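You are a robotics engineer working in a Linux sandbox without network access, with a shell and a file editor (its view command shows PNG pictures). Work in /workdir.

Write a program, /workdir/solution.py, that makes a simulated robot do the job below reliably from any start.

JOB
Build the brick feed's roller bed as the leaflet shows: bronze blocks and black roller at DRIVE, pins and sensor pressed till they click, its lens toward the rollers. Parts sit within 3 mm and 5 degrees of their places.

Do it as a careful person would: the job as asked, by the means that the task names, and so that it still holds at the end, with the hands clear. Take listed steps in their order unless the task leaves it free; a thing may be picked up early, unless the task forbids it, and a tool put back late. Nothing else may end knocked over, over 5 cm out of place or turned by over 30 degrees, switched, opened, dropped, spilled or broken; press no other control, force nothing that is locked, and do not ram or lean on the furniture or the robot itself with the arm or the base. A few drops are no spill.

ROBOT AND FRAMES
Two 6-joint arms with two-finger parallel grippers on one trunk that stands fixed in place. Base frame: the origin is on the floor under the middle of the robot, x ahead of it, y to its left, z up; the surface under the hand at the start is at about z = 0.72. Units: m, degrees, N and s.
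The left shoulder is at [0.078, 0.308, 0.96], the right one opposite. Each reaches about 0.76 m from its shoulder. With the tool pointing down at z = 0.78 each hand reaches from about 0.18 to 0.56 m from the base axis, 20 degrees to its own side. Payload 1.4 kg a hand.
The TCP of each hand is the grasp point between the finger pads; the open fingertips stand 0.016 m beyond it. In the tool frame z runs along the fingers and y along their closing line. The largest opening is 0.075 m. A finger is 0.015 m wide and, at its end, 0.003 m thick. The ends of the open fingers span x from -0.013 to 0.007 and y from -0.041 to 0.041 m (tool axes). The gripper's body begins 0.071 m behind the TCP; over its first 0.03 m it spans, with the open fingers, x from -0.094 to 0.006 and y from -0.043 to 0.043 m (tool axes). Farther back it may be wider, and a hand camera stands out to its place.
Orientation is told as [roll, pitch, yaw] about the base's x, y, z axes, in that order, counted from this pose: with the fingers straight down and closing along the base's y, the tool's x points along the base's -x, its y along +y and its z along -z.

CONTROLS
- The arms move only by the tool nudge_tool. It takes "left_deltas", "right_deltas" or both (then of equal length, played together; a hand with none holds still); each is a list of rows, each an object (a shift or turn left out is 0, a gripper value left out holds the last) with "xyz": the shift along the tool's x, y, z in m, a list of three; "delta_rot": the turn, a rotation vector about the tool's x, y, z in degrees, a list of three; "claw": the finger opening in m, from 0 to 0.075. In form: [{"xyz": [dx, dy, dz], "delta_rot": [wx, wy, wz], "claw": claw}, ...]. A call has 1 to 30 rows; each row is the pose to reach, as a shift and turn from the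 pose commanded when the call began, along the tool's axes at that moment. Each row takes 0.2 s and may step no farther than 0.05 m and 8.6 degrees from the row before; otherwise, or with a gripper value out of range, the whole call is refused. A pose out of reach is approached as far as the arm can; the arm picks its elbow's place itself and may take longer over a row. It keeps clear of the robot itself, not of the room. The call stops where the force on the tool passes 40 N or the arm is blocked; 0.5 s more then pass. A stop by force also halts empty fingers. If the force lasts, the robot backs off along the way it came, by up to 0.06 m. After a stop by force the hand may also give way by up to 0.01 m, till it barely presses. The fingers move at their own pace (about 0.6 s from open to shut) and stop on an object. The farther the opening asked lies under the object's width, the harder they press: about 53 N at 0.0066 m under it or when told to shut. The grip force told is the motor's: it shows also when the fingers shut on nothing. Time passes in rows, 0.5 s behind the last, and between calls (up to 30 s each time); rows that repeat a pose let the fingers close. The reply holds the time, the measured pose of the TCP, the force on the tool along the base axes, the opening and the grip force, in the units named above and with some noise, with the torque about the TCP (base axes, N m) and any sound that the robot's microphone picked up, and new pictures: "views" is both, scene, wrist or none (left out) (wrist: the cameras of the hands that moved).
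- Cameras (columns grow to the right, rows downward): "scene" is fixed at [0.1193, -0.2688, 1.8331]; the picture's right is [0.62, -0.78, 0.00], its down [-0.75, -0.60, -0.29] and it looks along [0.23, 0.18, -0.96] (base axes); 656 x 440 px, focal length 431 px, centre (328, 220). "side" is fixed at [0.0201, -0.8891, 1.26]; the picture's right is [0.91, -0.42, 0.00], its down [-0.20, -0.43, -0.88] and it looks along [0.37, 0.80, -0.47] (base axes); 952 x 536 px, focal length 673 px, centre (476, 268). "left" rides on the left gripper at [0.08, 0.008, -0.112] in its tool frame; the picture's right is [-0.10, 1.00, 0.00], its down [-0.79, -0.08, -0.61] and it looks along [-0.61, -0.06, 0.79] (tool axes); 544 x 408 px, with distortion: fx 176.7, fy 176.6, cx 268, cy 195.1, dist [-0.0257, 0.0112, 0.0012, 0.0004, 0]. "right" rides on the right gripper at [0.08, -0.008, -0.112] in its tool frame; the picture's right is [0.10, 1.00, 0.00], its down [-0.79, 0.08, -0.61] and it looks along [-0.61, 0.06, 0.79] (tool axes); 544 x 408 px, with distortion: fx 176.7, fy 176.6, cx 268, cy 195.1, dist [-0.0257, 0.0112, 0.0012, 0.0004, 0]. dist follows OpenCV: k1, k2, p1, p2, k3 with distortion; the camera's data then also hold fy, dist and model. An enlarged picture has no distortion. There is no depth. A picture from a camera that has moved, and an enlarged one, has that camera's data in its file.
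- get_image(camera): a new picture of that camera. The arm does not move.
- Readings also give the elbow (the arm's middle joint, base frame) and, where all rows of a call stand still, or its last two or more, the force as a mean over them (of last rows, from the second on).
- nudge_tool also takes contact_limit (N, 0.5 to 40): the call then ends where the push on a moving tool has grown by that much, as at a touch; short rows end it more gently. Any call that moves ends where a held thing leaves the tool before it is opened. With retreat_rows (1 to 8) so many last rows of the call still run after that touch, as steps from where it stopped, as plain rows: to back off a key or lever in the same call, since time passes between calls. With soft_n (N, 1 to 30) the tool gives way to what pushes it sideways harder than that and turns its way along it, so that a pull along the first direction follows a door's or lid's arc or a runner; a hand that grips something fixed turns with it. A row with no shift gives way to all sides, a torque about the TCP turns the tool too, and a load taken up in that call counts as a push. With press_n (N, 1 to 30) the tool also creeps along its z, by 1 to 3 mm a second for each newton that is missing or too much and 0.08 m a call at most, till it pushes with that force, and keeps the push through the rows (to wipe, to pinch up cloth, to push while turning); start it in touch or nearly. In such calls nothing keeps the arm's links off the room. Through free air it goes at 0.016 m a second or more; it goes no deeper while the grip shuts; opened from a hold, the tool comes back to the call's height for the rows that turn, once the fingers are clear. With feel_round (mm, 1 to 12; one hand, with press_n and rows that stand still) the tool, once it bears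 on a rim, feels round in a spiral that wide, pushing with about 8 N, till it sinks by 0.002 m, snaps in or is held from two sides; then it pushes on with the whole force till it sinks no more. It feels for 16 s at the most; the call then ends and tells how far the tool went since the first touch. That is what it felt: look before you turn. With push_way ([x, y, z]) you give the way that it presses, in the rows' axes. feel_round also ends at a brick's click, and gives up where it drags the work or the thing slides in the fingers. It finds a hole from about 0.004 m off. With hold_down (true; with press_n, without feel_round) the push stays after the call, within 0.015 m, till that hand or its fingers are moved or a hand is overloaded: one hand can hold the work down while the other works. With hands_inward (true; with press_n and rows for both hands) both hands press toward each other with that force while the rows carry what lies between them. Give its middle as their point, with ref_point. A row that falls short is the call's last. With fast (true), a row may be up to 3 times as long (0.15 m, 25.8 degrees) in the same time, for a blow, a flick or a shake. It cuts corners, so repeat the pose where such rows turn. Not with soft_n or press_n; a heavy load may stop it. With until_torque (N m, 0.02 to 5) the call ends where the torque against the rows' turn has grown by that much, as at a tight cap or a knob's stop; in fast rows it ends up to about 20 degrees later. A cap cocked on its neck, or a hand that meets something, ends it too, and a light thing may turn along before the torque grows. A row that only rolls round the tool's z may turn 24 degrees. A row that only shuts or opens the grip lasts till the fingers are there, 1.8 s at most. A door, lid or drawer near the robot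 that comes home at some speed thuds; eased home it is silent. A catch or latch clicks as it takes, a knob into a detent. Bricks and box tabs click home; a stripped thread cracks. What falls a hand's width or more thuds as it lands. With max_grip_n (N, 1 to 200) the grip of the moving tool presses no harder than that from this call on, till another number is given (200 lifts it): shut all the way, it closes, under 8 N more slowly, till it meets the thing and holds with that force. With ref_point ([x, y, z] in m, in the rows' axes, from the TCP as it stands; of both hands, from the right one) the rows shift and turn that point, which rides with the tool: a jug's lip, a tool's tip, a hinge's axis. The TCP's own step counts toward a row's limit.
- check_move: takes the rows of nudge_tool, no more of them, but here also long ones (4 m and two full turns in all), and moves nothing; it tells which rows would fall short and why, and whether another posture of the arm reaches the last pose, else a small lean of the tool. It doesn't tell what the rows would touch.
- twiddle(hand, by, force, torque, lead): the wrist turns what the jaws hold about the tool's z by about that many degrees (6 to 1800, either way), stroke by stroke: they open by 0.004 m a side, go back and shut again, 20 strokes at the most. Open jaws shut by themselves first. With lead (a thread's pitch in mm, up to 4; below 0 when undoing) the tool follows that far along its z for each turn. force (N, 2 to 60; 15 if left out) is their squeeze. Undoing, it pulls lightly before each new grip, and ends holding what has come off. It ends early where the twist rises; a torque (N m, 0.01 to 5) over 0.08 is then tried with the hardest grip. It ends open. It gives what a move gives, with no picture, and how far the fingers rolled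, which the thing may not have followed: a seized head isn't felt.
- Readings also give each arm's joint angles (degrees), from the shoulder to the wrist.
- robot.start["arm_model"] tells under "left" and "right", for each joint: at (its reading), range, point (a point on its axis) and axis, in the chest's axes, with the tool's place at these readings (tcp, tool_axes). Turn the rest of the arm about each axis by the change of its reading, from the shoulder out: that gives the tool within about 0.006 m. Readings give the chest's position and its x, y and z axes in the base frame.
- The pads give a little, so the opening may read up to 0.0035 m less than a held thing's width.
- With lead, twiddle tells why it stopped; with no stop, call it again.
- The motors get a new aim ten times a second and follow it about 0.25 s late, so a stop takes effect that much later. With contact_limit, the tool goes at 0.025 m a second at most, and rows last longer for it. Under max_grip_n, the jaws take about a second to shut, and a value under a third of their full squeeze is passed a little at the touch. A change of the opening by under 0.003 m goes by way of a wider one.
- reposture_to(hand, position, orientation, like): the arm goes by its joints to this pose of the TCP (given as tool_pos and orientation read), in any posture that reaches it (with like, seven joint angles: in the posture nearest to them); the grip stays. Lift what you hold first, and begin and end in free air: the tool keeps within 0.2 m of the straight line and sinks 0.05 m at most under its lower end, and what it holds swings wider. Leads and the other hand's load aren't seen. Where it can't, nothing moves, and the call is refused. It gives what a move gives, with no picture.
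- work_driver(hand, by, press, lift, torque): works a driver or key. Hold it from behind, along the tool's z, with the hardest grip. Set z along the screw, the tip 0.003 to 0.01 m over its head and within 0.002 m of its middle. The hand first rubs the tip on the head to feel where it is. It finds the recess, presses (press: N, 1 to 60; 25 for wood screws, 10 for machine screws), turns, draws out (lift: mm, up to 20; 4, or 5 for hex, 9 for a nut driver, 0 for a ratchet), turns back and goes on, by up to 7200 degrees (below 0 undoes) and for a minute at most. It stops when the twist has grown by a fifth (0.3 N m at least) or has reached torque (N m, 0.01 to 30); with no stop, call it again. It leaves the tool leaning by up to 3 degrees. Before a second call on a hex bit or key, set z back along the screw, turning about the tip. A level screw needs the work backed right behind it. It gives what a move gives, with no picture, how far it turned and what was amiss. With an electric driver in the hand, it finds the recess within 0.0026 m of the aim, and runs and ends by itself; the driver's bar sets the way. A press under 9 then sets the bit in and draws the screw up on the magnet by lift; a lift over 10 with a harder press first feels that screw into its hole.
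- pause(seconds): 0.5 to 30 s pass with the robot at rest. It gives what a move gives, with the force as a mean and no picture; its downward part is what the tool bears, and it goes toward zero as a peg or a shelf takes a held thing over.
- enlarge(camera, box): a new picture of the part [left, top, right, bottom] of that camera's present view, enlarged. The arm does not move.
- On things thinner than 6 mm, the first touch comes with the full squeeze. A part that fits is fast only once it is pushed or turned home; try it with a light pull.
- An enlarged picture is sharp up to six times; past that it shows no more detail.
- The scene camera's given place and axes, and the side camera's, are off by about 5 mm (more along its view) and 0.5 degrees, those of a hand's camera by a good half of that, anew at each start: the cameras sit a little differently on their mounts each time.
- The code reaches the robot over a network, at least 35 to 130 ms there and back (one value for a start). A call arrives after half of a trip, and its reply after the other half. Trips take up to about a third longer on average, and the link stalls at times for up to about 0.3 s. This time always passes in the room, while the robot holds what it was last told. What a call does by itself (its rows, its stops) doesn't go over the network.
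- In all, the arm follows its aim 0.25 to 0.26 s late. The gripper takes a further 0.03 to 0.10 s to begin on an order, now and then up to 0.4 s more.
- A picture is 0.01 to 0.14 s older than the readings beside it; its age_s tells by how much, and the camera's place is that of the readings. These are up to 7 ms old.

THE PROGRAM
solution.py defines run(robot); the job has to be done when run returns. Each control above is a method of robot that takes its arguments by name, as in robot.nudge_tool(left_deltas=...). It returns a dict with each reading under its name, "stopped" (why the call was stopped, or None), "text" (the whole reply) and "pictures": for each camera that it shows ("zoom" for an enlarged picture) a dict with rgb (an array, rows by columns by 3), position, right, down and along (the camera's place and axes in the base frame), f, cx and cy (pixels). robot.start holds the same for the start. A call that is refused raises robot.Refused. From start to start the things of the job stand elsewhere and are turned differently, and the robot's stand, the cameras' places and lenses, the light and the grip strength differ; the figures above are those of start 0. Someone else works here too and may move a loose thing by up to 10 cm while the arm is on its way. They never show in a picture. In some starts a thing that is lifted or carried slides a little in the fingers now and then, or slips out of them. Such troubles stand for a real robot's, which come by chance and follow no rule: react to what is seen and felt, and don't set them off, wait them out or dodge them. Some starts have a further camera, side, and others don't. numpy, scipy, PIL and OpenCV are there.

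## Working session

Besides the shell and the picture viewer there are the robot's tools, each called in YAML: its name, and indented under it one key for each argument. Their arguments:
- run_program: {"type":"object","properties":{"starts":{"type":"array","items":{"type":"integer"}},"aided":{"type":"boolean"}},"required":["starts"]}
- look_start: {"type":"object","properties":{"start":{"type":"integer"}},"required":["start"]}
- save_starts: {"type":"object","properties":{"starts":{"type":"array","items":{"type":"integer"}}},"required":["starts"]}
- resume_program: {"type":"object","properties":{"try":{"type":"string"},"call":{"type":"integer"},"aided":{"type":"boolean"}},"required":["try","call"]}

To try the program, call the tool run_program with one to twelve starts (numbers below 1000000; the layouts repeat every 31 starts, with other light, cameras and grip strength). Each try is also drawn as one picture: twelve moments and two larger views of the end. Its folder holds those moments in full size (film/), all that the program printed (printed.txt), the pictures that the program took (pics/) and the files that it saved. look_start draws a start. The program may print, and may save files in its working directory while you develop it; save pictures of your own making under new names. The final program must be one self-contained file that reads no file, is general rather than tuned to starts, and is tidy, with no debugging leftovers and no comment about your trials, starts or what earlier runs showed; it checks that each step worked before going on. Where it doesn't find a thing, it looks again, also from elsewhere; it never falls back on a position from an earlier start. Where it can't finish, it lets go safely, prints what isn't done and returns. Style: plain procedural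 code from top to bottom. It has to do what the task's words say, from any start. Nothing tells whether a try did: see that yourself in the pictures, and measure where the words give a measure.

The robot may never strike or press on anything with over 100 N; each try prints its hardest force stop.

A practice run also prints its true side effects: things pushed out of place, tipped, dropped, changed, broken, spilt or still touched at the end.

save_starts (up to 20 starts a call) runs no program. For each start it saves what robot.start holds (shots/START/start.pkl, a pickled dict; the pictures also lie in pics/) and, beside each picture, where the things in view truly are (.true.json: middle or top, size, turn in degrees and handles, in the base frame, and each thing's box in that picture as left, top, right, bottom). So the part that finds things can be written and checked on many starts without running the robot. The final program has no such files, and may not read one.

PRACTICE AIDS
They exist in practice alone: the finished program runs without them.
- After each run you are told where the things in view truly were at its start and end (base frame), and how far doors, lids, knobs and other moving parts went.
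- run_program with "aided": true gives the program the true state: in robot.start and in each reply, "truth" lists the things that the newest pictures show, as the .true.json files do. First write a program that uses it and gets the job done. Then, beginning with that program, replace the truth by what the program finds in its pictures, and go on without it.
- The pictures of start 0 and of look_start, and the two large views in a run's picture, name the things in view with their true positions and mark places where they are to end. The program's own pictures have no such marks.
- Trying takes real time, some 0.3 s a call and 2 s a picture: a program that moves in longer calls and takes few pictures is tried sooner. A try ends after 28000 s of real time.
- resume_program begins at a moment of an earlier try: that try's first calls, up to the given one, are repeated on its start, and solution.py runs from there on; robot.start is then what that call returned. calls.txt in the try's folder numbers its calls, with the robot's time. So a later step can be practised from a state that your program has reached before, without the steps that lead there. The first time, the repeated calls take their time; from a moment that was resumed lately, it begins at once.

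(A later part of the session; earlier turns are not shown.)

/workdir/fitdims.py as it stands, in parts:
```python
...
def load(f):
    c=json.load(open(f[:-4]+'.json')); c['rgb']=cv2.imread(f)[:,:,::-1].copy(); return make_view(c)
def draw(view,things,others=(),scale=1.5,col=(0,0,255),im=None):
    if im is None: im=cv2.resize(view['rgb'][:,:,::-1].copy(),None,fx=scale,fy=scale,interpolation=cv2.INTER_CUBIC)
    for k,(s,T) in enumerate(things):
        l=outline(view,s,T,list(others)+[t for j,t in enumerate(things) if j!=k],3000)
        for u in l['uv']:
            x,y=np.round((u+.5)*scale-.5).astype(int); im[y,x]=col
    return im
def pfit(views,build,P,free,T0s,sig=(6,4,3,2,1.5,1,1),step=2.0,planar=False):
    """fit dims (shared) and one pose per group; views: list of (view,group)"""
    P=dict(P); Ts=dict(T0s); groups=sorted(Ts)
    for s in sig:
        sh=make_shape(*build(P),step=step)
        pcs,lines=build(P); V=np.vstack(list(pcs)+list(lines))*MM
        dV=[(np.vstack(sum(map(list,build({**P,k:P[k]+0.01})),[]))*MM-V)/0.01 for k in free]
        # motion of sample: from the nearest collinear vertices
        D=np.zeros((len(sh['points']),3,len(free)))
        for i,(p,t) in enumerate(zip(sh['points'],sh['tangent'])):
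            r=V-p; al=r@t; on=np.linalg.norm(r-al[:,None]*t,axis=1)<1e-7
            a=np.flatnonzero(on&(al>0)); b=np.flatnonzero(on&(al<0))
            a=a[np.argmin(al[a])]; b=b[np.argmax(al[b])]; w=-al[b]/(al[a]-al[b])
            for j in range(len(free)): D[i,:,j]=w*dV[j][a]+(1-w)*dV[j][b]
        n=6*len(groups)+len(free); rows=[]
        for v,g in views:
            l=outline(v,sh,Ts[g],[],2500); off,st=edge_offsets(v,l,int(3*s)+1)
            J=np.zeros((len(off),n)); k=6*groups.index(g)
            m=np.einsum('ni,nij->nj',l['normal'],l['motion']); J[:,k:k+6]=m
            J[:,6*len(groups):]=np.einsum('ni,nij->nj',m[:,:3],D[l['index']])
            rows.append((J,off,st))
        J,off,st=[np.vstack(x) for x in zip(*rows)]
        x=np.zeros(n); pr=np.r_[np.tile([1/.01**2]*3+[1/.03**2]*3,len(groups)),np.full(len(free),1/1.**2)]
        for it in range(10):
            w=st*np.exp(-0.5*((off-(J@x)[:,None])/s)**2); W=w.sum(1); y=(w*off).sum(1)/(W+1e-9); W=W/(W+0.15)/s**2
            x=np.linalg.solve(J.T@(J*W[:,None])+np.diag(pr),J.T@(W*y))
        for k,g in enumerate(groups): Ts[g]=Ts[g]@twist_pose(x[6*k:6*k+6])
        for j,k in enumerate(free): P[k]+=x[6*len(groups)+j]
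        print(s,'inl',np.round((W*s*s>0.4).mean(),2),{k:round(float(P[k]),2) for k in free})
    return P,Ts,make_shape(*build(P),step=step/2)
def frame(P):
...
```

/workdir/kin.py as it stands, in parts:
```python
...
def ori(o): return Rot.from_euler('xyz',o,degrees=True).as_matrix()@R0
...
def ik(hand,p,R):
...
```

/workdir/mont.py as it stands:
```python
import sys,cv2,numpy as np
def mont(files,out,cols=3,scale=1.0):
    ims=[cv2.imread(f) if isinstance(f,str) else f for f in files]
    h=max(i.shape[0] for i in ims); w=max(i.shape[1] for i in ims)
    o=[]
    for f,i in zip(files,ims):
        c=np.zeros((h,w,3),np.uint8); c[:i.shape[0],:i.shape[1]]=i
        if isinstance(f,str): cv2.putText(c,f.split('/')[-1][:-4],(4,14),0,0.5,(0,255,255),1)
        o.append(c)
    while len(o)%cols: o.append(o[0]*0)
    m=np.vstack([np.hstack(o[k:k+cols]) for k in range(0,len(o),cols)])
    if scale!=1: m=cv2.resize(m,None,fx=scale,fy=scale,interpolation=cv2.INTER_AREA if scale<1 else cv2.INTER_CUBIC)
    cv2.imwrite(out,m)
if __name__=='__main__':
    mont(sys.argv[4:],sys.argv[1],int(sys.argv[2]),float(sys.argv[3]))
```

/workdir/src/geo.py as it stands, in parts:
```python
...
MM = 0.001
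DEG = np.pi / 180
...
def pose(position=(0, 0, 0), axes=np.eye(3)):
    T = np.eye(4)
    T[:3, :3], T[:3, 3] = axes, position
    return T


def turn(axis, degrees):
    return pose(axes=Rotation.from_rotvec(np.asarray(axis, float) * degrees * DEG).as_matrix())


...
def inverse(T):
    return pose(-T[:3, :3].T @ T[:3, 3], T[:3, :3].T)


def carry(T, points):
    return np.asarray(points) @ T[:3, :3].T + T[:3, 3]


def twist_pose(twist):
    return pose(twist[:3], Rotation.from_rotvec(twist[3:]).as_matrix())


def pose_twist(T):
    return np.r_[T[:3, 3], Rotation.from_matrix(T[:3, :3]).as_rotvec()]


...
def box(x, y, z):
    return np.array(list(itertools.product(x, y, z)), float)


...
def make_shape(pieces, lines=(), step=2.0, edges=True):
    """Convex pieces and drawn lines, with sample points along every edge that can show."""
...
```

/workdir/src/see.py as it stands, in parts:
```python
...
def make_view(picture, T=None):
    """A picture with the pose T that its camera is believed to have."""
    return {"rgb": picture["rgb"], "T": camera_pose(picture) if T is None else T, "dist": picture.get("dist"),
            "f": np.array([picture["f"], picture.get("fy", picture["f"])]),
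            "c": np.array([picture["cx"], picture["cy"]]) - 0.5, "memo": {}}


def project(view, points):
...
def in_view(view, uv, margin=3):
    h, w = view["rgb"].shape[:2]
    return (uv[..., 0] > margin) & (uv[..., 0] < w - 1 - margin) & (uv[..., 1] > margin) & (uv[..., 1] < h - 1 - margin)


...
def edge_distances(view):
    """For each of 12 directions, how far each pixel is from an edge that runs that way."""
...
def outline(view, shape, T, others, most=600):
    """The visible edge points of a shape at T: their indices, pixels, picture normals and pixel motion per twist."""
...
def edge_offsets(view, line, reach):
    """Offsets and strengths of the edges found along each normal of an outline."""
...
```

```bash
cd /workdir; ls runs; grep real runs/00[56]*/printed.txt; cut -c1-150 runs/005*/printed.txt | sed -n '3,36p'
```

```text
002_start3
003_start3
004_start3
005_start17
005_start3
runs/005_start17/printed.txt:real 95.22303819656372
runs/005_start17/printed.txt:real 213.09498262405396
runs/005_start3/printed.txt:real 90.72550415992737
runs/005_start3/printed.txt:real 214.71422743797302
right t 7.2 cmd [ 0.487  -0.0019  0.8343] err mm [0.8 1.6 4.5] deg [ 0.4 -0.3  0.2] F [-1.1, -0.7, -0.3] w 0.075 None [35.3, 64.9, 0.0, 36.4, 66.2, 95
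right t 9.0 cmd [ 0.4561 -0.0408  0.8391] err mm [-0.7 -0.3 -7.5] deg [-0.5  0.5  0.6] F [1.9, 1.3, -0.5] w 0.075 None [31.7, 58.6, 0.0, 50.3, 68.6, 9
right t 10.7 cmd [ 0.4346 -0.167   0.8525] err mm [-0.4  0.1 -4. ] deg [-0.4  0.6 -0.3] F [1.2, 0.1, -0.2] w 0.075 None [17.1, 22.6, 0.0, 108.8, 26.9,
right t 13.1 cmd [ 0.4877 -0.2022  0.8487] err mm [-0.   0.8  1.8] deg [-0.  -0.4 -0.2] F [-0.9, -1.0, -0.6] w 0.075 None [8.0, 34.0, 0.0, 90.7, 38.5,
right t 15.7 cmd [ 0.4067 -0.1031  0.8438] err mm [ 1.9 -0.2 -1.9] deg [ 0.1 -0.   0.2] F [1.1, 0.7, 0.2] w 0.075 None [31.3, 21.0, 0.0, 113.7, 21.4, 
right t 17.2 cmd [ 0.5008 -0.1676  0.8552] err mm [-0.4  0.2  5.3] deg [-0.  -0.6 -0.2] F [-2.1, 0.6, 0.6] w 0.075 None [15.7, 34.0, 0.0, 88.3, 35.0, 
right t 19.0 cmd [ 0.4251 -0.0333  0.8505] err mm [0.4 1.5 5.2] deg [-0.  -0.6  0.2] F [-1.5, -2.0, -0.3] w 0.075 None [33.4, 44.1, 0.0, 71.3, 54.4, 8
right t 21.4 cmd [ 0.4325 -0.2104  0.8557] err mm [ 0.1 -0.6 -2.9] deg [-0.3  0.5 -0.3] F [-0.7, 0.3, 0.3] w 0.075 None [6.1, 16.4, 0.0, 119.3, 19.4, 
right t 23.8 cmd [ 0.4466 -0.2283  0.8494] err mm [-0.4 -0.3  1.2] deg [ 0.1 -0.1  0.2] F [-0.7, 0.0, -0.5] w 0.075 None [12.9, 14.1, 0.0, 124.5, 6.6,
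right t 26.7 cmd [ 0.4366 -0.0766  0.8542] err mm [-0.2 -1.9  1.8] deg [ 0.1 -0.5 -0.4] F [-1.4, -1.2, 0.6] w 0.075 None [32.8, 42.9, 0.0, 73.1, 58.5,
right t 30.1 cmd [ 0.5521 -0.1285  0.8477] err mm [-1.9  2.1  2.4] deg [0.1 0.  0.6] F [-0.9, 0.3, 0.4] w 0.075 None [20.1, 42.6, 0.0, 78.0, 31.8, 100
right t 30.9 cmd [ 0.5521 -0.1285  0.8457] err mm [-0.   2.9  5.2] deg [ 0.3 -0.3  0.5] F [-0.8, 0.9, 0.7] w 0.075 None [20.1, 42.6, 0.0, 78.0, 31.3, 
right t 31.6 cmd [ 0.5521 -0.1285  0.8437] err mm [0.4 3.  6.8] deg [ 0.3 -0.4  0.6] F [-0.3, 0.7, 0.6] w 0.075 None [20.1, 42.6, 0.0, 78.1, 31.0, 100
right t 32.4 cmd [ 0.5521 -0.1285  0.8417] err mm [0.4 3.2 6.7] deg [ 0.4 -0.6  0.5] F [-2.0, 0.3, 1.2] w 0.075 None [20.1, 42.7, 0.0, 78.4, 30.5, 100
right t 33.1 cmd [ 0.5521 -0.1285  0.8397] err mm [0.3 3.2 6.7] deg [ 0.4 -0.6  0.5] F [-1.9, -0.6, 0.6] w 0.075 None [20.1, 42.8, 0.0, 78.8, 30.1, 10
right t 33.9 cmd [ 0.5521 -0.1285  0.8377] err mm [0.6 2.7 7.9] deg [ 0.3 -0.7  0.4] F [-0.4, 0.5, 1.6] w 0.075 None [20.0, 42.8, 0.0, 78.9, 29.8, 100
right t 34.7 cmd [ 0.5521 -0.1285  0.8397] err mm [0.6 2.7 6. ] deg [ 0.3 -0.7  0.4] F [-0.2, 0.5, 0.8] w 0.075 None [20.0, 42.8, 0.0, 78.9, 29.8, 100
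right t 35.4 cmd [ 0.5521 -0.1285  0.8417] err mm [0.6 2.6 4. ] deg [ 0.3 -0.7  0.4] F [-1.8, -0.8, 0.4] w 0.075 None [20.0, 42.8, 0.0, 78.9, 29.8, 10
right t 36.2 cmd [ 0.5521 -0.1285  0.8437] err mm [0.2 2.2 1.7] deg [ 0.3 -0.5  0.5] F [-2.5, -0.2, 1.1] w 0.075 None [20.0, 42.8, 0.0, 78.9, 30.0, 10
right t 37.0 cmd [ 0.5521 -0.1285  0.8457] err mm [-0.4  2.3 -0.3] deg [ 0.3 -0.3  0.4] F [-0.8, -0.1, -0.1] w 0.075 None [20.0, 42.8, 0.0, 78.8, 30.3
right t 37.7 cmd [ 0.5521 -0.1285  0.8477] err mm [-1.7  1.9 -2.3] deg [ 0.2 -0.1  0.4] F [-0.9, -0.9, 0.0] w 0.075 None [20.0, 42.8, 0.0, 78.8, 30.6,
right t 38.5 cmd [ 0.5521 -0.1285  0.8497] err mm [-2.5  1.8 -4.2] deg [0.2 0.1 0.5] F [-0.3, 0.1, -0.1] w 0.075 None [20.0, 42.8, 0.0, 78.7, 30.9, 10
right t 39.2 cmd [ 0.5521 -0.1275  0.8497] err mm [-1.9  0.9 -2.9] deg [0.2 0.1 0.5] F [0.3, 1.1, -0.2] w 0.075 None [20.0, 42.8, 0.0, 78.4, 31.2, 100
right t 40.0 cmd [ 0.5521 -0.1265  0.8497] err mm [-2.3  0.9 -3.2] deg [0.2 0.1 0.4] F [0.0, -0.4, -0.7] w 0.075 None [20.2, 42.8, 0.0, 78.4, 31.2, 10
right t 40.8 cmd [ 0.5521 -0.1255  0.8497] err mm [-2.3 -0.1 -3.1] deg [0.2 0.1 0.4] F [0.0, -0.3, -0.5] w 0.075 None [20.2, 42.8, 0.0, 78.4, 31.2, 10
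right t 41.5 cmd [ 0.5521 -0.1245  0.8497] err mm [-1.7  0.4 -1.7] deg [ 0.3 -0.   0.4] F [-1.7, -0.9, -1.1] w 0.075 None [20.3, 42.8, 0.0, 78.1, 31.4
right t 42.3 cmd [ 0.5521 -0.1255  0.8497] err mm [-1.6  1.1 -1.5] deg [ 0.3 -0.   0.4] F [-1.4, -0.9, -0.6] w 0.075 None [20.2, 42.8, 0.0, 78.1, 31.4
right t 43.0 cmd [ 0.5521 -0.1265  0.8497] err mm [-1.4  1.4 -1.4] deg [ 0.3 -0.   0.3] F [-0.7, -0.1, 0.0] w 0.075 None [20.2, 42.8, 0.0, 78.1, 31.4,
right t 43.8 cmd [ 0.5521 -0.1275  0.8497] err mm [-0.8  1.3 -1.3] deg [ 0.3 -0.   0.2] F [-0.5, -0.3, -0.5] w 0.075 None [20.0, 42.8, 0.0, 78.1, 31.4
right t 44.5 cmd [ 0.5521 -0.1285  0.8497] err mm [-0.7  2.1 -1.3] deg [ 0.3 -0.   0.2] F [0.7, 0.6, 0.6] w 0.075 None [20.0, 42.8, 0.0, 78.1, 31.4, 1
right t 45.3 cmd [ 0.5521 -0.1295  0.8497] err mm [-0.4  2.  -1.4] deg [ 0.3 -0.   0.1] F [0.4, -0.3, -0.5] w 0.075 None [19.9, 42.8, 0.0, 78.1, 31.4,
right t 46.5 cmd [ 0.5521 -0.1295  0.8497] err mm [-0.4  1.9 -1.4] deg [ 0.3 -0.   0.1] F [-0.1, 1.1, 0.1] w 0.075 None [19.9, 42.8, 0.0, 78.1, 31.4, 
right t 48.6 cmd [ 0.5413 -0.2149  0.8548] err mm [0.2 2.6 3.2] deg [ 0.3 -0.2  0.5] F [-2.0, -0.4, -0.2] w 0.075 None [11.1, 56.3, 0.0, 48.0, 71.8, 1
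right t 50.6 cmd [ 0.5175 -0.1871  0.8419] err mm [-2.1 -1.9 -7.5] deg [-0.2  0.9 -0.5] F [0.0, 0.1, -1.3] w 0.075 None [13.4, 51.3, 0.0, 63.0, 58.3, 
```

```bash
cd /workdir; cat >> src/see.py <<'EOF'


def search_pose(view, shape, T, spread, others, rng, count=1500):
    """A coarse search round T, among twists of covariance spread, for the pose whose edges lie on the picture's."""
    maps = edge_distances(view)
    line = outline(view, shape, T, others, 260)
    if len(line["uv"]) < 12:
        return T
    root = np.linalg.cholesky(spread + 1e-14 * np.eye(6))
    way = np.round(np.arctan2(line["normal"][:, 1], line["normal"][:, 0]) / (np.pi / 12)).astype(int) % 12
    reach = np.einsum("nij,jk->nik", line["motion"], root)
    size = np.sqrt((reach ** 2).sum((1, 2)).mean())
    h, w = maps.shape[1:]
    tries = rng.normal(size=(count, 6)) * 1.2
    tries[0] = 0
    metric = np.einsum("nij,nik->jk", reach, reach) / len(reach)
    values, axes = np.linalg.eigh(metric)
    width = max(size / 3, 1.5)
    while True:
        twists = tries @ root.T
        moved = line["local"] @ Rotation.from_rotvec(twists[:, 3:]).as_matrix().transpose(0, 2, 1) + twists[:, None, :3]
        uv = np.round(project(view, carry(T, moved))).astype(int)
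        gap = maps[way, np.clip(uv[..., 1], 0, h - 1), np.clip(uv[..., 0], 0, w - 1)]
        score = (in_view(view, uv, 0) / (1 + (gap / width) ** 2)).mean(1) - 0.003 * (tries ** 2).sum(1)
        order = np.argsort(-score)
        if width <= 1.5:
            return T @ twist_pose(twists[order[0]])
        best = tries[order[:count // 25]]
        width = max(width * 0.7, 1.49)
        jitter = rng.normal(size=(count, 6)) * np.minimum(0.45, 0.8 * width / np.sqrt(np.maximum(values, 1e-9))) @ axes.T
        jitter[:len(best)] = 0
        tries = np.tile(best, (25, 1)) + jitter


def refine_pose(views, shape, T, centre, spread, others, widths=(2.5, 1.5, 1.0, 0.7)):
    """Pulls the edges of a shape onto those of the views. Gives the pose, its covariance and the share of edges met."""
    prior = np.linalg.inv(spread + 1e-14 * np.eye(6))
    share, cover = 0.0, spread
    for width in widths:
        lines = [(view, outline(view, shape, T, others)) for view in views]
        lines = [(view, line) for view, line in lines if len(line["uv"]) > 5]
        if not lines:
            return T, spread, 0.0
        J = np.vstack([np.einsum("ni,nij->nj", line["normal"], line["motion"]) for _, line in lines])
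        offset, strength = map(np.vstack, zip(*[edge_offsets(view, line, int(3 * width) + 1) for view, line in lines]))
        back, step = pose_twist(inverse(T) @ centre), np.zeros(6)
        for _ in range(6):
            weight = strength * np.exp(-0.5 * ((offset - (J @ step)[:, None]) / width) ** 2)
            total = weight.sum(1)
            aim = (weight * offset).sum(1) / (total + 1e-9)
            trust = total / (total + 0.15) / width ** 2 * min(0.5, 40 / len(J) ** 0.85)
            cover = np.linalg.inv(J.T @ (J * trust[:, None]) + prior)
            step = cover @ (J.T @ (trust * aim) + prior @ back)
        T = T @ twist_pose(step)
        share = float((total > 0.15).mean())
    return T, cover, share


def locate(view, shape, T, spread, others=(), rounds=2):
    """The pose of a shape that is expected at T, as the best of a few searches."""
    found = [refine_pose([view], shape, T, T, spread, others)]
    for seed in range(rounds):
        start = search_pose(view, shape, T, spread, others, np.random.default_rng(seed))
        found.append(refine_pose([view], shape, start, T, spread, others))
    prior = np.linalg.inv(spread + 1e-14 * np.eye(6))
    away = [pose_twist(inverse(T) @ f[0]) for f in found]
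    return found[int(np.argmax([f[2] - 0.002 * a @ prior @ a for f, a in zip(found, away)]))]


def spread_of(mm, degrees):
    return np.diag(np.r_[np.broadcast_to(mm, 3) * MM, np.broadcast_to(degrees, 3) * DEG] ** 2)


def spread_in(spread, source, target):
    """A covariance of twists at the pose source, told at the pose target."""
    T = inverse(target) @ source
    R = T[:3, :3]
    A = np.block([[R, np.cross(T[:3, 3], R.T).T], [np.zeros((3, 3)), R]])
    return A @ spread @ A.T
EOF
cat > err1.py <<'EOF'
exec(open('fitdims.py').read().split("if __name__")[0])
import kin,time,sys
from mont import mont
P=dict(px=82,py=135,pz=4,wx=70,t=11.7,L=135,sb=28,s1=30,s2=90,sw=24.9,H=54.1,cy=1.4,cz=1.9,hy=122,hr=3.5,dr=2.8,d1=59,d2=62,dr2=1.5,dy=60,q0=76,q1=118,qy=14,qz=47.5,k0=88.6,k1=115.4,ky=13.4,kz=58.3)
sh=make_shape(*frame(P))
def fingers(w):
    return make_shape([np.vstack([box((-13,7),(s*w/2,s*(w/2+3)),(16,)),box((-94,8),(s*w/2,s*(w/2+30)),(-71,))]) for s in (-1,1)]+[box((-100,10),(-60,60),(-200,-66))],edges=False)
if __name__=='__main__':
  out={}
  for run in sys.argv[1:]:
    L=pickle.load(open(f'runs/{run}/log.pkl','rb')); F=pose(L[1][1]); ims=[]; res=[]
    for k,r in L:
        if k=='go' and r['pictures'] and r['cmd'][1][2]<0.879:
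            h=r['cmd'][0]; v=make_view(r['pictures'][h]); H=pose(r[h+'_tool_pos'],kin.ori(r[h+'_orientation']))
            t=time.time(); oth=[(fingers(r[h+'_width']*1000),H)]
            T,C,s=locate(v,sh,F,spread_in(spread_of(5,2.5),H,F),oth,3)
            E=inverse(H)@F@inverse(T)@H; e=pose_twist(E)
            res.append((h,H,H@E,s,r[h+'_joint angles'],r['cmd'],v))
            print(h[0],round(s,2),'tool',np.round(e[:3]/MM,1),np.round(e[3:]/DEG,1),'world',np.round(H[:3,:3]@e[:3]/MM,1),np.round(H[:3,:3]@e[3:]/DEG,1),np.round(r[h+'_joint angles']).astype(int)[[0,1,3,4,5,6]],round(time.time()-t,1))
            ims.append(draw(v,[(sh,T)],oth,1.2))
    mont(ims[::4][:9],'pics/a.png',3)
    pickle.dump(res,open(f'runs/{run}/err.pkl','wb'))
EOF
python3 err1.py 005_start3
```

```text
r 0.94 tool [-1.1 -6.4  9.7] [2.6 0.6 0.6] world [ 3.8 -7.9 -7.8] [-1.6  1.2 -1.9] [ 28  48  69  40 112  42] 0.9
r 0.94 tool [-2.6 -5.1  9.7] [ 2.7 -0.2  0.8] world [ 2.9 -6.4 -8.8] [-1.9  1.3 -1.7] [ 26  26 103  33 103  57] 0.9
r 0.94 tool [ 2.7 -3.7  7.9] [1.8 2.7 1.7] world [ 1.7 -2.3 -8.7] [-1.6  2.6 -2. ] [16 30 97 26 84  5] 1.0
r 0.9 tool [-9.2  1.4 10.7] [ 0.9 -2.5  0.7] world [  6.9 -11.2  -5.3] [-2.4 -0.5 -1.3] [ 41  38  85  60 117 110] 1.1
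r 0.92 tool [ 1.4 -4.5  7.9] [2.4 2.  1.2] world [ 1.8 -3.7 -8.2] [-1.9  2.1 -1.9] [22 38 82 38 93 20] 1.0
r 0.91 tool [ 4.8 -9.2  6.7] [1.9 3.5 1.9] world [ 3.5 -8.5 -8.2] [-3.8  1.3 -1.8] [39 57 47 67 83 -7] 1.2
r 0.93 tool [ 3.9 -4.8  9.1] [1.7 2.6 1.2] world [ 3.4 -4.2 -9.6] [-1.3  2.3 -2. ] [ 22  14 124   6  95   6] 1.1
r 0.91 tool [ 4.4 -2.9  7.8] [0.8 3.2 1.8] world [ 2.7 -2.5 -8.7] [-1.3  2.8 -2.2] [ 17  16 122   7  84 -15] 1.1
r 0.94 tool [-0.1 -8.9  7. ] [2.8 2.1 1.5] world [ 3.6 -8.1 -6.9] [-3.1  1.1 -1.8] [35 52 56 65 92 16] 1.1
r 0.91 tool [-3.2  0.2  7.3] [ 1.5 -2.   1.1] world [ 0.9 -4.4 -6.6] [-2.2  0.9 -1.3] [ 18  56  51  75 100  97] 1.1
r 0.93 tool [  0.3 -10.1  10.9] [3.  1.3 0.8] world [ 6.  -9.7 -9.6] [-2.5  0.9 -2.1] [ 40  33  96  29 105  29] 0.9
r 0.93 tool [ 0.9 -8.2 10.5] [2.9 1.3 0.6] world [ 5.1 -7.9 -9.5] [-2.5  0.9 -1.9] [ 40  33  96  29 105  29] 0.9
r 0.88 tool [ 0.7 -3.6  8.5] [2.3 1.5 0.8] world [ 2.5 -4.4 -7.7] [-1.3  1.8 -1.8] [ 21  38  86  32 106  30] 1.2
r 0.93 tool [-2.1 -6.8  7.5] [2.8 1.3 1.4] world [ 2.8 -7.1 -7. ] [-2.2  1.7 -2. ] [24 31 98 40 96 31] 1.0
r 0.92 tool [ 5.6 -8.2  8.8] [1.8 3.3 1.2] world [ 4.6 -8.3 -9.3] [-2.9  1.6 -2.2] [38 51 63 42 95 -4] 0.8
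r 0.94 tool [ 1.6 -7.6  7.9] [2.4 2.4 1.6] world [ 2.4 -5.8 -9.1] [-2.6  2.  -1.8] [27 34 94 34 85 12] 0.8
r 0.91 tool [-5.1 -7.3 10.4] [ 3.  -0.1  1.1] world [ 4.2 -8.9 -9.6] [-2.2  1.4 -1.9] [ 32  54  56  54 100  59] 0.9
r 0.92 tool [-2.3 -9.1 12.1] [ 3.1 -0.1  0.3] world [  6.2 -10.3  -9.4] [-2.6  0.1 -1.7] [ 47  53  57  55 112  51] 0.9
r 0.92 tool [ 1.7 -7.2 11.2] [2.5 0.8 0. ] world [ 5.4 -8.2 -9.2] [-1.8  0.9 -1.7] [ 38  34 102  14 118  33] 0.8
r 0.94 tool [ 3.6 -4.1  9.2] [2.  2.3 1.2] world [ 2.6 -3.5 -9.8] [-1.2  2.3 -2. ] [21 43 77 26 97 14] 0.8
r 0.93 tool [-2.8 -8.2 10. ] [3.1 0.5 0.9] world [ 4.2 -8.9 -8.8] [-2.7  0.8 -1.7] [ 37  55  57  57 101  45] 1.0
r 0.92 tool [ 0.8 -6.3  9.8] [2.5 1.4 0.6] world [ 4.2 -6.3 -8.8] [-1.6  1.6 -1.8] [ 29  19 118  14 106  29] 1.0
r 0.9 tool [  6.4 -11.1   9.4] [2.3 3.  1.4] world [  5.8  -9.4 -11.5] [-3.3  1.1 -2.1] [44 43 75 39 88  1] 1.1
r 0.91 tool [ 6.4 -9.4  9.3] [2.3 3.  1.3] world [  4.6  -8.2 -11.4] [-3.3  1.1 -1.9] [44 44 74 40 88  0] 1.0
l 0.92 tool [ 5.7 -3.6 -4.2] [ 3.6 -1.6 -1.5] world [-6.  -4.   3.4] [-3.6 -2.   0.9] [42 54 58 55 94 49] 0.8
l 0.9 tool [10.4  3.2 -6.7] [ 3.   2.5 -2.2] world [-9.3 -8.   3.6] [-4.1 -1.6  1.1] [ 45  59  47  69 105 105] 1.0
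l 0.94 tool [ 6.5 -3.6 -5.1] [ 3.5 -1.  -2. ] world [-6.8 -4.8  3.3] [-3.7 -1.7  1. ] [ 46  55  57  53 102  58] 0.9
l 0.89 tool [ 5.6  2.3 -4.2] [ 3.8 -0.4 -1.2] world [-6.3 -1.6  3.5] [-2.8 -2.7  1. ] [25 60 44 67 90 66] 1.1
l 0.9 tool [ 5.3 -4.4 -4. ] [ 3.2 -1.7 -2.1] world [-6.2 -4.5  2.1] [-3.7 -1.8  0.9] [ 43  59  45  63 103  42] 0.9
l 0.95 tool [-6.3 -3.6 -4.7] [-0.  -3.9 -0. ] world [-1.7 -2.6  8.1] [-3.5 -1.7  0.5] [49 51 71 18 75 -7] 1.1
l 0.93 tool [ 7.7 -4.4 -6.8] [ 3.5 -1.1 -2. ] world [-8.2 -6.5  3.8] [-3.6 -2.1  0.7] [ 39  42  80  43 105  53] 0.9
l 0.93 tool [ 6.6 -3.7 -6.7] [ 3.6 -0.7 -2.1] world [-7.4 -5.4  4.3] [-3.8 -1.8  0.8] [ 45  48  68  46 105  60] 0.9
l 0.92 tool [ 8.  -0.7 -7. ] [ 3.2 -0.4 -3.2] world [-9.4 -5.   1.2] [-3.9 -2.2  0.8] [ 38  63  42  63 123  55] 1.2
l 0.93 tool [ 6.3 -2.3 -3.7] [ 3.7 -1.  -1.6] world [-6.  -3.9  2.8] [-3.5 -2.   1.1] [42 58 51 60 95 58] 0.8
l 0.91 tool [ 8.1 -2.2 -5.5] [ 3.8 -1.  -1.9] world [-8.3 -4.7  3.1] [-3.6 -2.2  0.8] [ 38  60  44  62 102  55] 1.0
l 0.9 tool [ 7.8 -1.5 -5.1] [ 3.7 -1.  -1.9] world [-8.1 -4.   2.8] [-3.6 -2.2  0.8] [ 38  61  43  63 102  55] 0.8
l 0.88 tool [-1.6 -1.  -8. ] [ 1.  -3.2 -1.9] world [-4.3  0.1  7. ] [-3.3 -2.   0.4] [ 41  58  59  26 104   6] 0.9
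l 0.91 tool [ 1.5 -3.5 -5.4] [ 2.3 -2.9 -1.5] world [-4.4 -1.7  4.7] [-3.4 -1.9  0.7] [43 58 50 46 95 27] 0.9
l 0.92 tool [ 3.7 -4.2 -9.5] [ 3.  -1.8 -2.3] world [-8.2 -4.6  5.8] [-3.6 -2.2  0.2] [ 39  39  88  23 112  40] 1.1
l 0.9 tool [ 4.6 -5.6 -6.4] [ 3.3 -1.7 -2. ] world [-7.  -5.   4.5] [-3.9 -1.6  0.6] [ 48  48  69  40 104  46] 0.8
l 0.89 tool [ 9.3 -0.2 -5.1] [ 4.   0.3 -1.9] world [-7.7 -6.7  2.8] [-3.5 -2.5  0.9] [ 34  43  80  52 102  74] 1.0
l 0.92 tool [ 0.8 -3.7 -7.7] [ 1.9 -3.3 -1.4] world [-5.2 -2.3  6.4] [-3.1 -2.7  0.4] [32 41 86 23 97 16] 0.8
l 0.89 tool [ 8.4  0.9 -7.1] [ 2.7  0.9 -3.8] world [-9.3 -6.  -0. ] [-4.1 -2.1  1.1] [ 42  44  78  52 130  76] 1.0
l 0.91 tool [ 4.  -3.9 -6.8] [ 2.5 -2.6 -2.2] world [-7.1 -3.5  3.9] [-3.5 -2.3  0.5] [ 37  60  42  56 108  26] 0.9
l 0.92 tool [10.1 -1.1 -6. ] [ 3.5  1.  -2.2] world [-8.7 -7.4  3.2] [-3.9 -1.5  1. ] [ 49  60  45  65 105  86] 0.6
l 0.92 tool [ 5.7 -6.1 -6.9] [ 3.  -2.  -2.2] world [-9.1 -5.1  3.2] [-3.9 -1.5  0.5] [ 48  64  37  57 109  37] 0.8
l 0.89 tool [ 4.8 -5.3 -4.5] [ 2.7 -2.  -2.1] world [-7.  -4.2  2.1] [-3.6 -1.4  0.8] [ 48  52  64  46 105  35] 0.7
l 0.93 tool [ 2.9 -5.9 -5.5] [ 2.8 -2.2 -2.2] world [-5.9 -5.   3.7] [-3.8 -1.5  0.7] [ 48  51  62  47 105  35] 0.8
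```

View /workdir/pics/a.png

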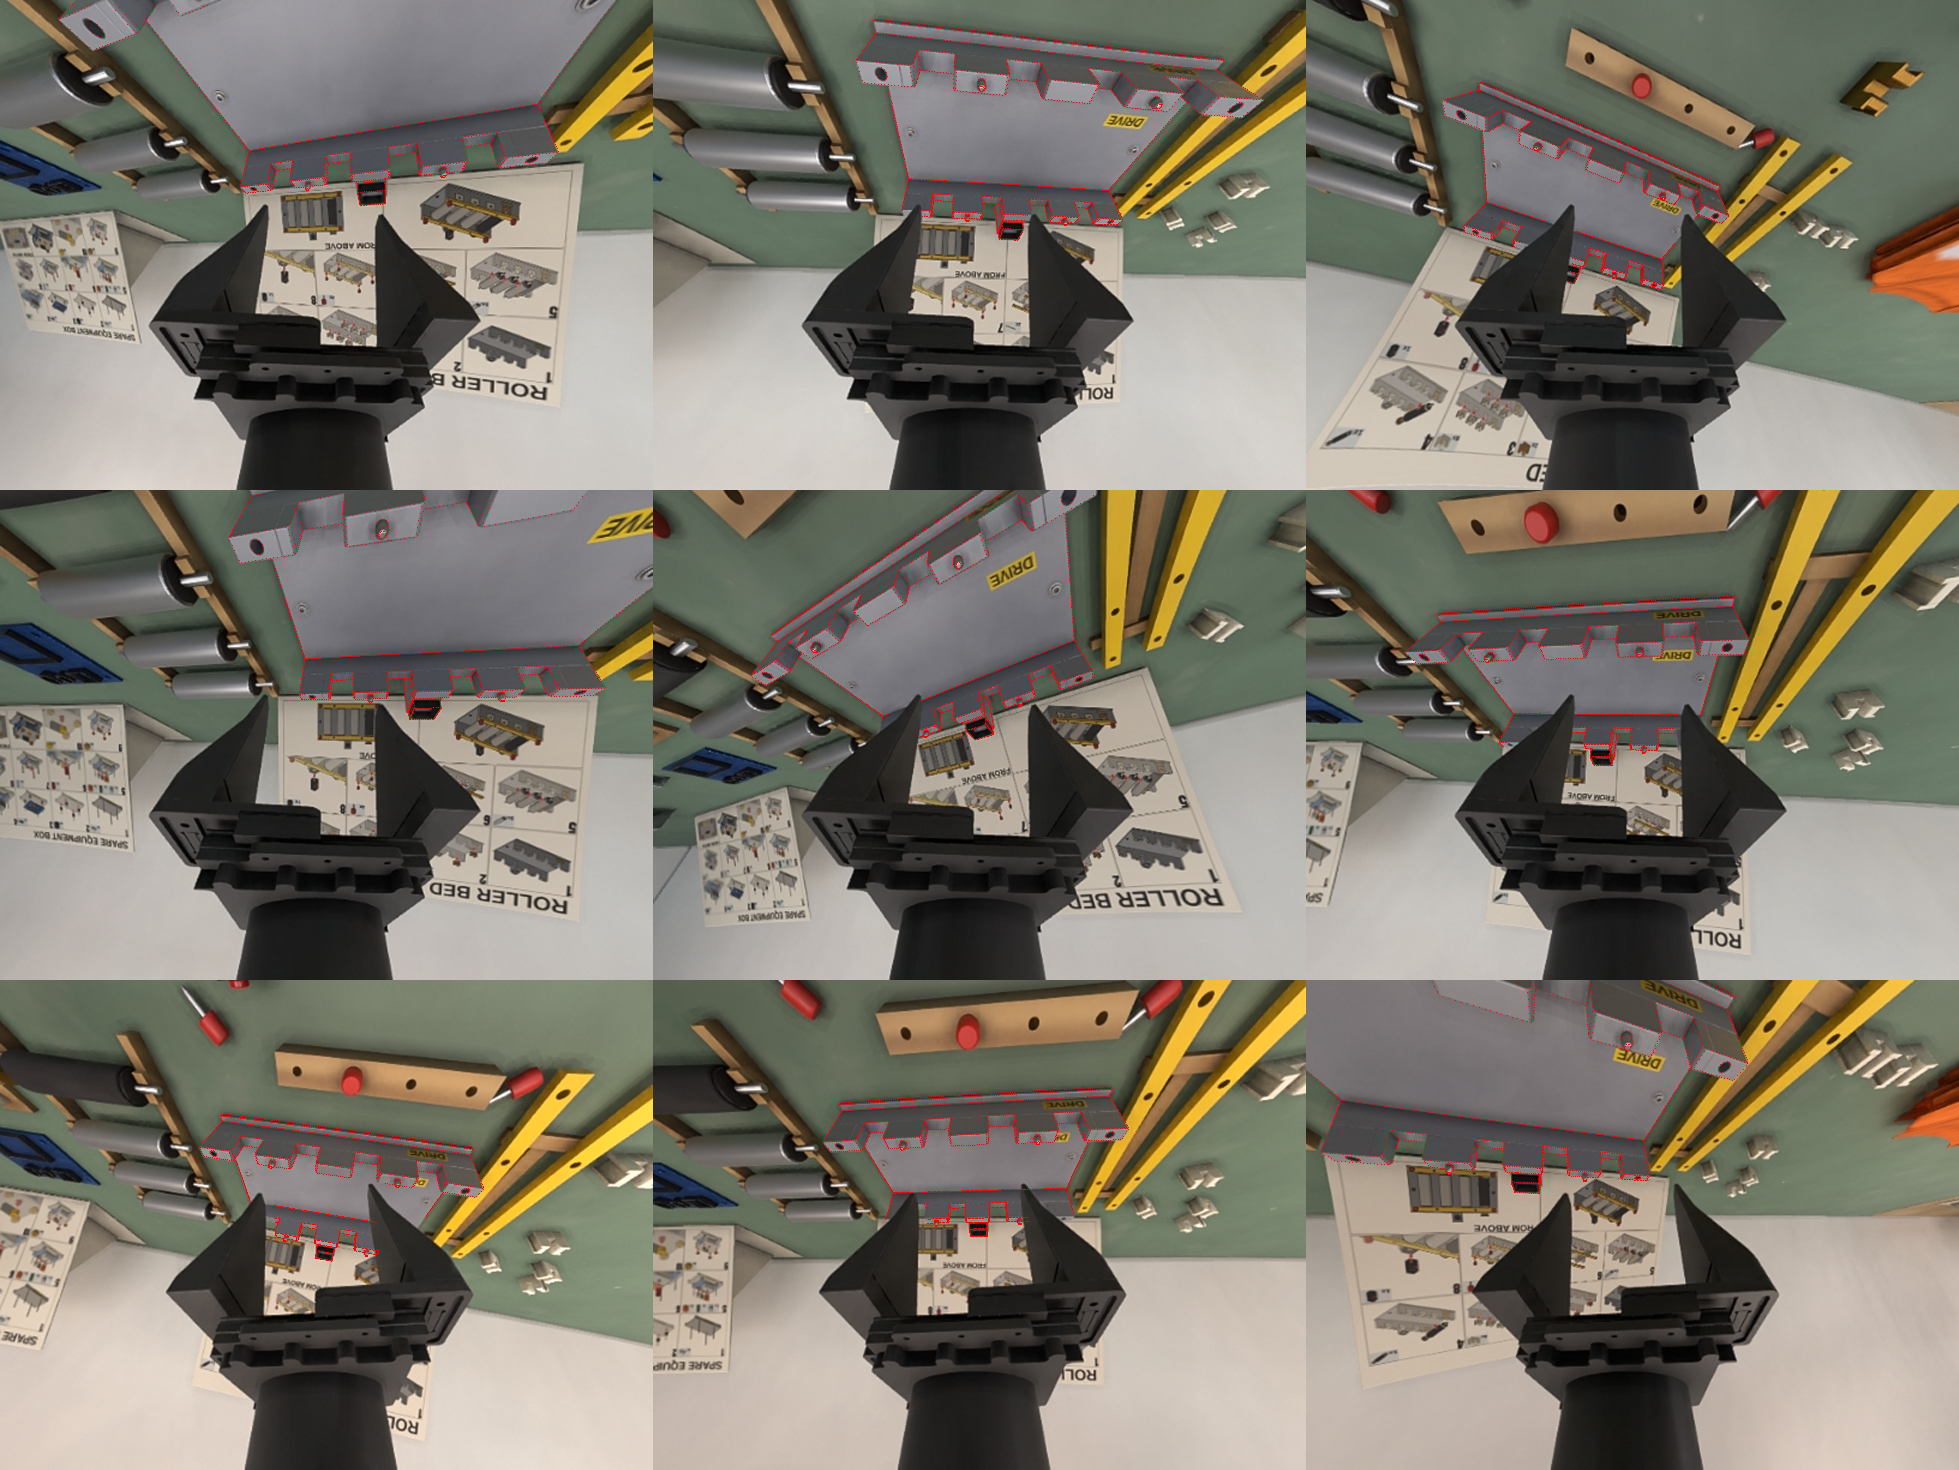

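```bash
cd /workdir; python3 err1.py 005_start17 > /tmp/e17.txt; awk '{print $2}' /tmp/e17.txt | sort | head -3; cat > err2.py <<'EOF'
exec(open('fitdims.py').read().split("if __name__")[0])
import kin,sys
np.set_printoptions(suppress=True,linewidth=200,precision=2)
def chain(h,q):
    s=1 if h=='left' else -1
    pts=np.array([[0.06,0.3*s,0.92],[0.08,0.3*s,0.96],[0.08,0.3*s,1.224],[0.325,0.3*s,1.284],[0.325,0.3*s,1.21],[0.325,0.3*s,1.17]])
    ax=np.array([[0,0,-s],[0,1,0],[0,1,0],[0,1,0],[s,0,0],[0,0,s]],float)
    T=np.eye(4); P=[];A=[];Ts=[]
    for p,a,d in zip(pts,ax,np.array(q)-[0,0,90,90,90,0]):
        P.append(carry(T,p)); A.append(T[:3,:3]@a); T=T@pose(p)@turn(a,d)@pose(-p); Ts.append(T)
    H=T@pose((0.281,0.3*s,1.0437),kin.R0)
    P=np.array(P);A=np.array(A)
    J=np.vstack([np.cross(A,H[:3,3]-P).T,A.T])
    coms=[(1,carry(Ts[1],(0.08,0.3*s,1.09)),1.2),(2,carry(Ts[2],(0.2,0.3*s,1.27)),1.0),(3,carry(Ts[3],(0.325,0.3*s,1.23)),0.45),(5,carry(Ts[5],(0.32,0.3*s,1.14)),0.9)]
    tau=np.array([sum(np.cross(c-P[j],[0,0,-9.8*m])@A[j] for k,c,m in coms if k>=j) for j in range(6)])
    return H,J,tau
if __name__=='__main__':
  for run in sys.argv[1:]:
    res=pickle.load(open(f'runs/{run}/err.pkl','rb'))
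    for mode in ('off','off+grav','off+grav+dir','off+grav+lin','all'):
      for hand in ('right','left'):
        A=[];b=[]
        for h,H,Ht,s,q,cmd,v in res:
            if h!=hand: continue
            q=kin.ik(h,H[:3,3],H[:3,:3])[0][[0,1,3,4,5,6]]; qc=kin.ik(h,cmd[1],cmd[2])[0][[0,1,3,4,5,6]]
            H2,J,tau=chain(h,q); e=pose_twist(inverse(H)@Ht); R=H[:3,:3]; B=np.block([[R,0*R],[0*R,R]])
            cols=[J*DEG,B*np.r_[[MM]*3,[DEG]*3]*np.r_[2,2,2,.3,.3,.3],np.vstack([np.eye(3)*MM,np.zeros((3,3))])]
            if 'grav' in mode or mode=='all': cols.append(J*DEG*tau*0.3)
            if 'dir' in mode or mode=='all': cols.append(J*DEG*np.clip((qc-q)/0.3,-1,1)*0.2)
            if 'lin' in mode or mode=='all': cols.append(J*DEG*(q-[35,45,70,45,100,40])/60*0.5)
            W=np.r_[[1/MM/0.5]*3,[1/DEG/0.15]*3]
            A.append(np.hstack(cols)*W[:,None]); b.append(B@e*W)
        A=np.vstack(A); b=np.concatenate(b)
        x=np.linalg.solve(A.T@A+np.eye(A.shape[1])/4,A.T@b); r=((b-A@x).reshape(-1,6)/W)/np.r_[[MM]*3,[DEG]*3]
        print(run,mode,hand,'rms',r.std(0)); print('     off',x[:6],'cam',x[6:12]*np.r_[2,2,2,.3,.3,.3],'F',x[12:15],x[15:]*0.3)
EOF
python3 err2.py 005_start3 005_start17
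```

```text
0.84
0.85
0.86
005_start3 off right rms [0.54 1.26 1.11 0.25 0.11 0.16]
     off [0.43 0.25 0.43 1.94 2.29 1.68] cam [ 0.71 -0.71  4.8  -0.3   0.33  0.16] F [10.27  0.61  1.29] []
005_start3 off left rms [0.91 0.87 0.51 0.13 0.1  0.14]
     off [-0.69  0.11 -0.45 -3.5  -1.27  0.38] cam [ 1.81  4.87 -4.33 -0.04  0.13 -0.12] F [-17.18   0.46  -3.34] []
005_start3 off+grav right rms [0.47 1.01 1.08 0.22 0.15 0.16]
     off [ 0.46 -1.97  1.15  2.54  2.31  1.7 ] cam [ 0.55 -0.76  5.1  -0.28  0.37  0.17] F [12.1   1.64 -4.48] [ 0.    0.13 -0.1   0.26  0.13 -0.05]
005_start3 off+grav left rms [0.86 0.78 0.39 0.12 0.09 0.12]
     off [-0.66 -2.07  0.13 -3.09 -1.1   0.41] cam [ 2.25  4.27 -2.96  0.    0.16 -0.11] F [-15.68  -0.31  -6.62] [ 0.    0.11  0.   -0.23  1.06 -0.01]
005_start3 off+grav+dir right rms [0.28 0.76 0.71 0.19 0.16 0.11]
     off [ 0.49 -1.61  0.47  2.42  2.34  1.75] cam [ 0.18 -0.83  4.72 -0.36  0.33  0.17] F [11.21  1.18 -3.05] [ 0.    0.13  0.01  0.22 -0.12 -0.01 -0.35 -0.21 -0.12 -0.07 -0.18  0.09]
005_start3 off+grav+dir left rms [0.51 0.43 0.33 0.08 0.08 0.06]
     off [-0.65 -1.58 -0.12 -3.33 -1.3   0.41] cam [ 2.01  4.59 -1.87 -0.12  0.1  -0.12] F [-16.81   0.64  -4.04] [ 0.    0.11 -0.01  0.04  0.39  0.   -0.29 -0.04 -0.02 -0.02 -0.19 -0.02]
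005_start3 off+grav+lin right rms [0.47 0.72 1.05 0.24 0.11 0.17]
     off [ 0.4  -0.49  0.42  2.08  2.3   1.72] cam [-0.25 -0.4   3.25 -0.29  0.39  0.16] F [ 8.78 -0.49 -1.59] [ 0.    0.09 -0.11  0.41 -0.14 -0.07 -0.56 -0.24  0.02  0.2  -0.15  0.06]
005_start3 off+grav+lin left rms [0.81 0.71 0.37 0.11 0.08 0.11]
     off [-0.58 -1.76  0.23 -3.42 -1.2   0.41] cam [ 1.86  4.2  -2.82 -0.03  0.13 -0.11] F [-16.58   0.54  -3.57] [ 0.    0.13 -0.03 -0.3   0.23  0.01 -0.33 -0.41 -0.22 -0.15 -0.37  0.06]
005_start3 all right rms [0.22 0.54 0.71 0.19 0.14 0.14]
     off [ 0.44  0.03 -0.41  1.91  2.35  1.74] cam [-0.36 -0.61  3.28 -0.33  0.39  0.17] F [ 8.55 -0.55 -0.52] [ 0.    0.06  0.06  0.51 -0.09 -0.03 -0.27 -0.2  -0.09 -0.04 -0.11  0.17 -0.46  0.02  0.08  0.32 -0.05 -0.01]
005_start3 all left rms [0.51 0.42 0.32 0.08 0.08 0.06]
     off [-0.66 -1.57  0.2  -3.5  -1.34  0.4 ] cam [ 1.86  4.58 -1.8  -0.12  0.07 -0.12] F [-16.59   0.22  -3.16] [ 0.    0.1  -0.   -0.16  0.13  0.01 -0.27 -0.05 -0.01 -0.02 -0.18 -0.08 -0.04 -0.32 -0.31 -0.22 -0.14  0.06]
005_start17 off right rms [0.47 0.96 0.7  0.11 0.14 0.12]
     off [-0.36  0.25  0.52 -0.5  -1.08 -1.08] cam [ 2.26 -1.74  2.17 -0.01  0.07 -0.07] F [ 1.81 -0.64  2.09] []
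005_start17 off left rms [0.79 1.1  0.89 0.15 0.09 0.15]
     off [-0.36  0.88  0.04  2.12  0.22 -2.64] cam [-1.34  0.22  3.85  0.15 -0.08  0.23] F [ 8.76 -2.08  0.59] []
005_start17 off+grav right rms [0.4  0.86 0.66 0.11 0.09 0.11]
     off [-0.28 -1.61  0.92  0.01 -0.97 -1.01] cam [ 2.25 -1.69  2.96 -0.1   0.11 -0.06] F [ 3.66 -0.21 -2.26] [ 0.    0.1  -0.03  0.27  0.34  0.05]
005_start17 off+grav left rms [0.72 1.01 0.8  0.12 0.08 0.16]
     off [-0.32 -1.14 -0.16  2.43  0.14 -2.64] cam [-1.25  0.39  4.97 -0.01 -0.11  0.23] F [10.13 -2.94 -3.67] [ 0.    0.1   0.13  0.14  0.36 -0.  ]
005_start17 off+grav+dir right rms [0.26 0.57 0.63 0.09 0.07 0.08]
     off [-0.45 -1.26  0.3   0.04 -1.03 -1.11] cam [ 1.74 -1.33  2.54 -0.13  0.05 -0.08] F [ 2.72  0.25 -2.09] [ 0.    0.08  0.07  0.19 -0.07  0.04 -0.29 -0.02  0.01  0.02 -0.21 -0.06]
005_start17 off+grav+dir left rms [0.43 0.56 0.59 0.11 0.07 0.15]
     off [-0.41 -0.14 -1.62  2.32  0.19 -2.68] cam [-1.36  0.38  4.51  0.08 -0.11  0.23] F [ 8.95 -2.72 -1.42] [ 0.    0.06  0.37  0.01  0.52 -0.   -0.32 -0.06  0.09  0.03 -0.05  0.04]
005_start17 off+grav+lin right rms [0.35 0.84 0.65 0.1  0.09 0.11]
     off [-0.36 -0.59 -0.32 -0.04 -1.02 -1.03] cam [ 2.08 -1.56  2.56 -0.05  0.12 -0.07] F [ 2.11 -1.06 -1.22] [ 0.    0.05  0.12  0.28  0.13  0.03 -0.24  0.22  0.18  0.17 -0.12 -0.04]
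005_start17 off+grav+lin left rms [0.59 0.75 0.8  0.1  0.06 0.15]
     off [-0.09  0.18 -0.67  2.22  0.17 -2.53] cam [-1.71  0.29  4.65  0.04 -0.2   0.22] F [ 8.83 -0.78  0.22] [ 0.    0.07  0.09  0.42  0.09  0.03 -0.63  0.13  0.2   0.23 -0.29  0.17]
005_start17 all right rms [0.24 0.52 0.62 0.09 0.08 0.08]
     off [-0.52 -0.62 -0.5  -0.   -1.04 -1.1 ] cam [ 1.59 -1.21  2.08 -0.09  0.06 -0.08] F [ 1.42 -0.46 -1.29] [ 0.    0.06  0.15  0.22  0.1   0.03 -0.28 -0.02  0.01  0.02 -0.23 -0.09 -0.2   0.09  0.14  0.15  0.06  0.03]
005_start17 all left rms [0.39 0.46 0.59 0.09 0.07 0.13]
     off [-0.26  0.1  -1.76  2.22  0.18 -2.59] cam [-1.69  0.27  4.43  0.09 -0.17  0.23] F [ 8.22 -1.28  0.25] [ 0.    0.08  0.3   0.41  0.12  0.03 -0.27 -0.06  0.09  0.05 -0.04 -0.11 -0.34  0.11  0.28  0.33 -0.24  0.21]
```

```bash
cd /workdir; ls runs/005_start17/pics/*.png | sed -n '34,56p' | xargs -n1 basename | tr '\n' ' '; python3 - <<'EOF'
import pickle,cv2
from mont import mont
L=pickle.load(open('/workdir/runs/005_start17/log.pkl','rb'))
Z=[r['pictures']['zoom']['rgb'][:,:,::-1] for k,r in L if k=='zoom']
import numpy as np
g=lambda im:(255*(im/255.)**0.6).astype(np.uint8)
mont([g(Z[i]) for i in (5,6,8,9,11,12)],'/workdir/pics/a.png',2)
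mont([g(Z[i]) for i in (7,13,19)]+Z[2:5],'/workdir/pics/b.png',3)
EOF
```

```text
086_right.png 088_zoom.png 089_zoom.png 090_zoom.png 091_right.png 092_zoom.png 093_zoom.png 094_zoom.png 095_right.png 097_zoom.png 098_zoom.png 099_zoom.png 100_right.png 101_zoom.png 102_zoom.png 103_zoom.png 104_right.png 106_zoom.png 107_zoom.png 108_zoom.png 110_left.png 112_left.png 113_left.png 
```

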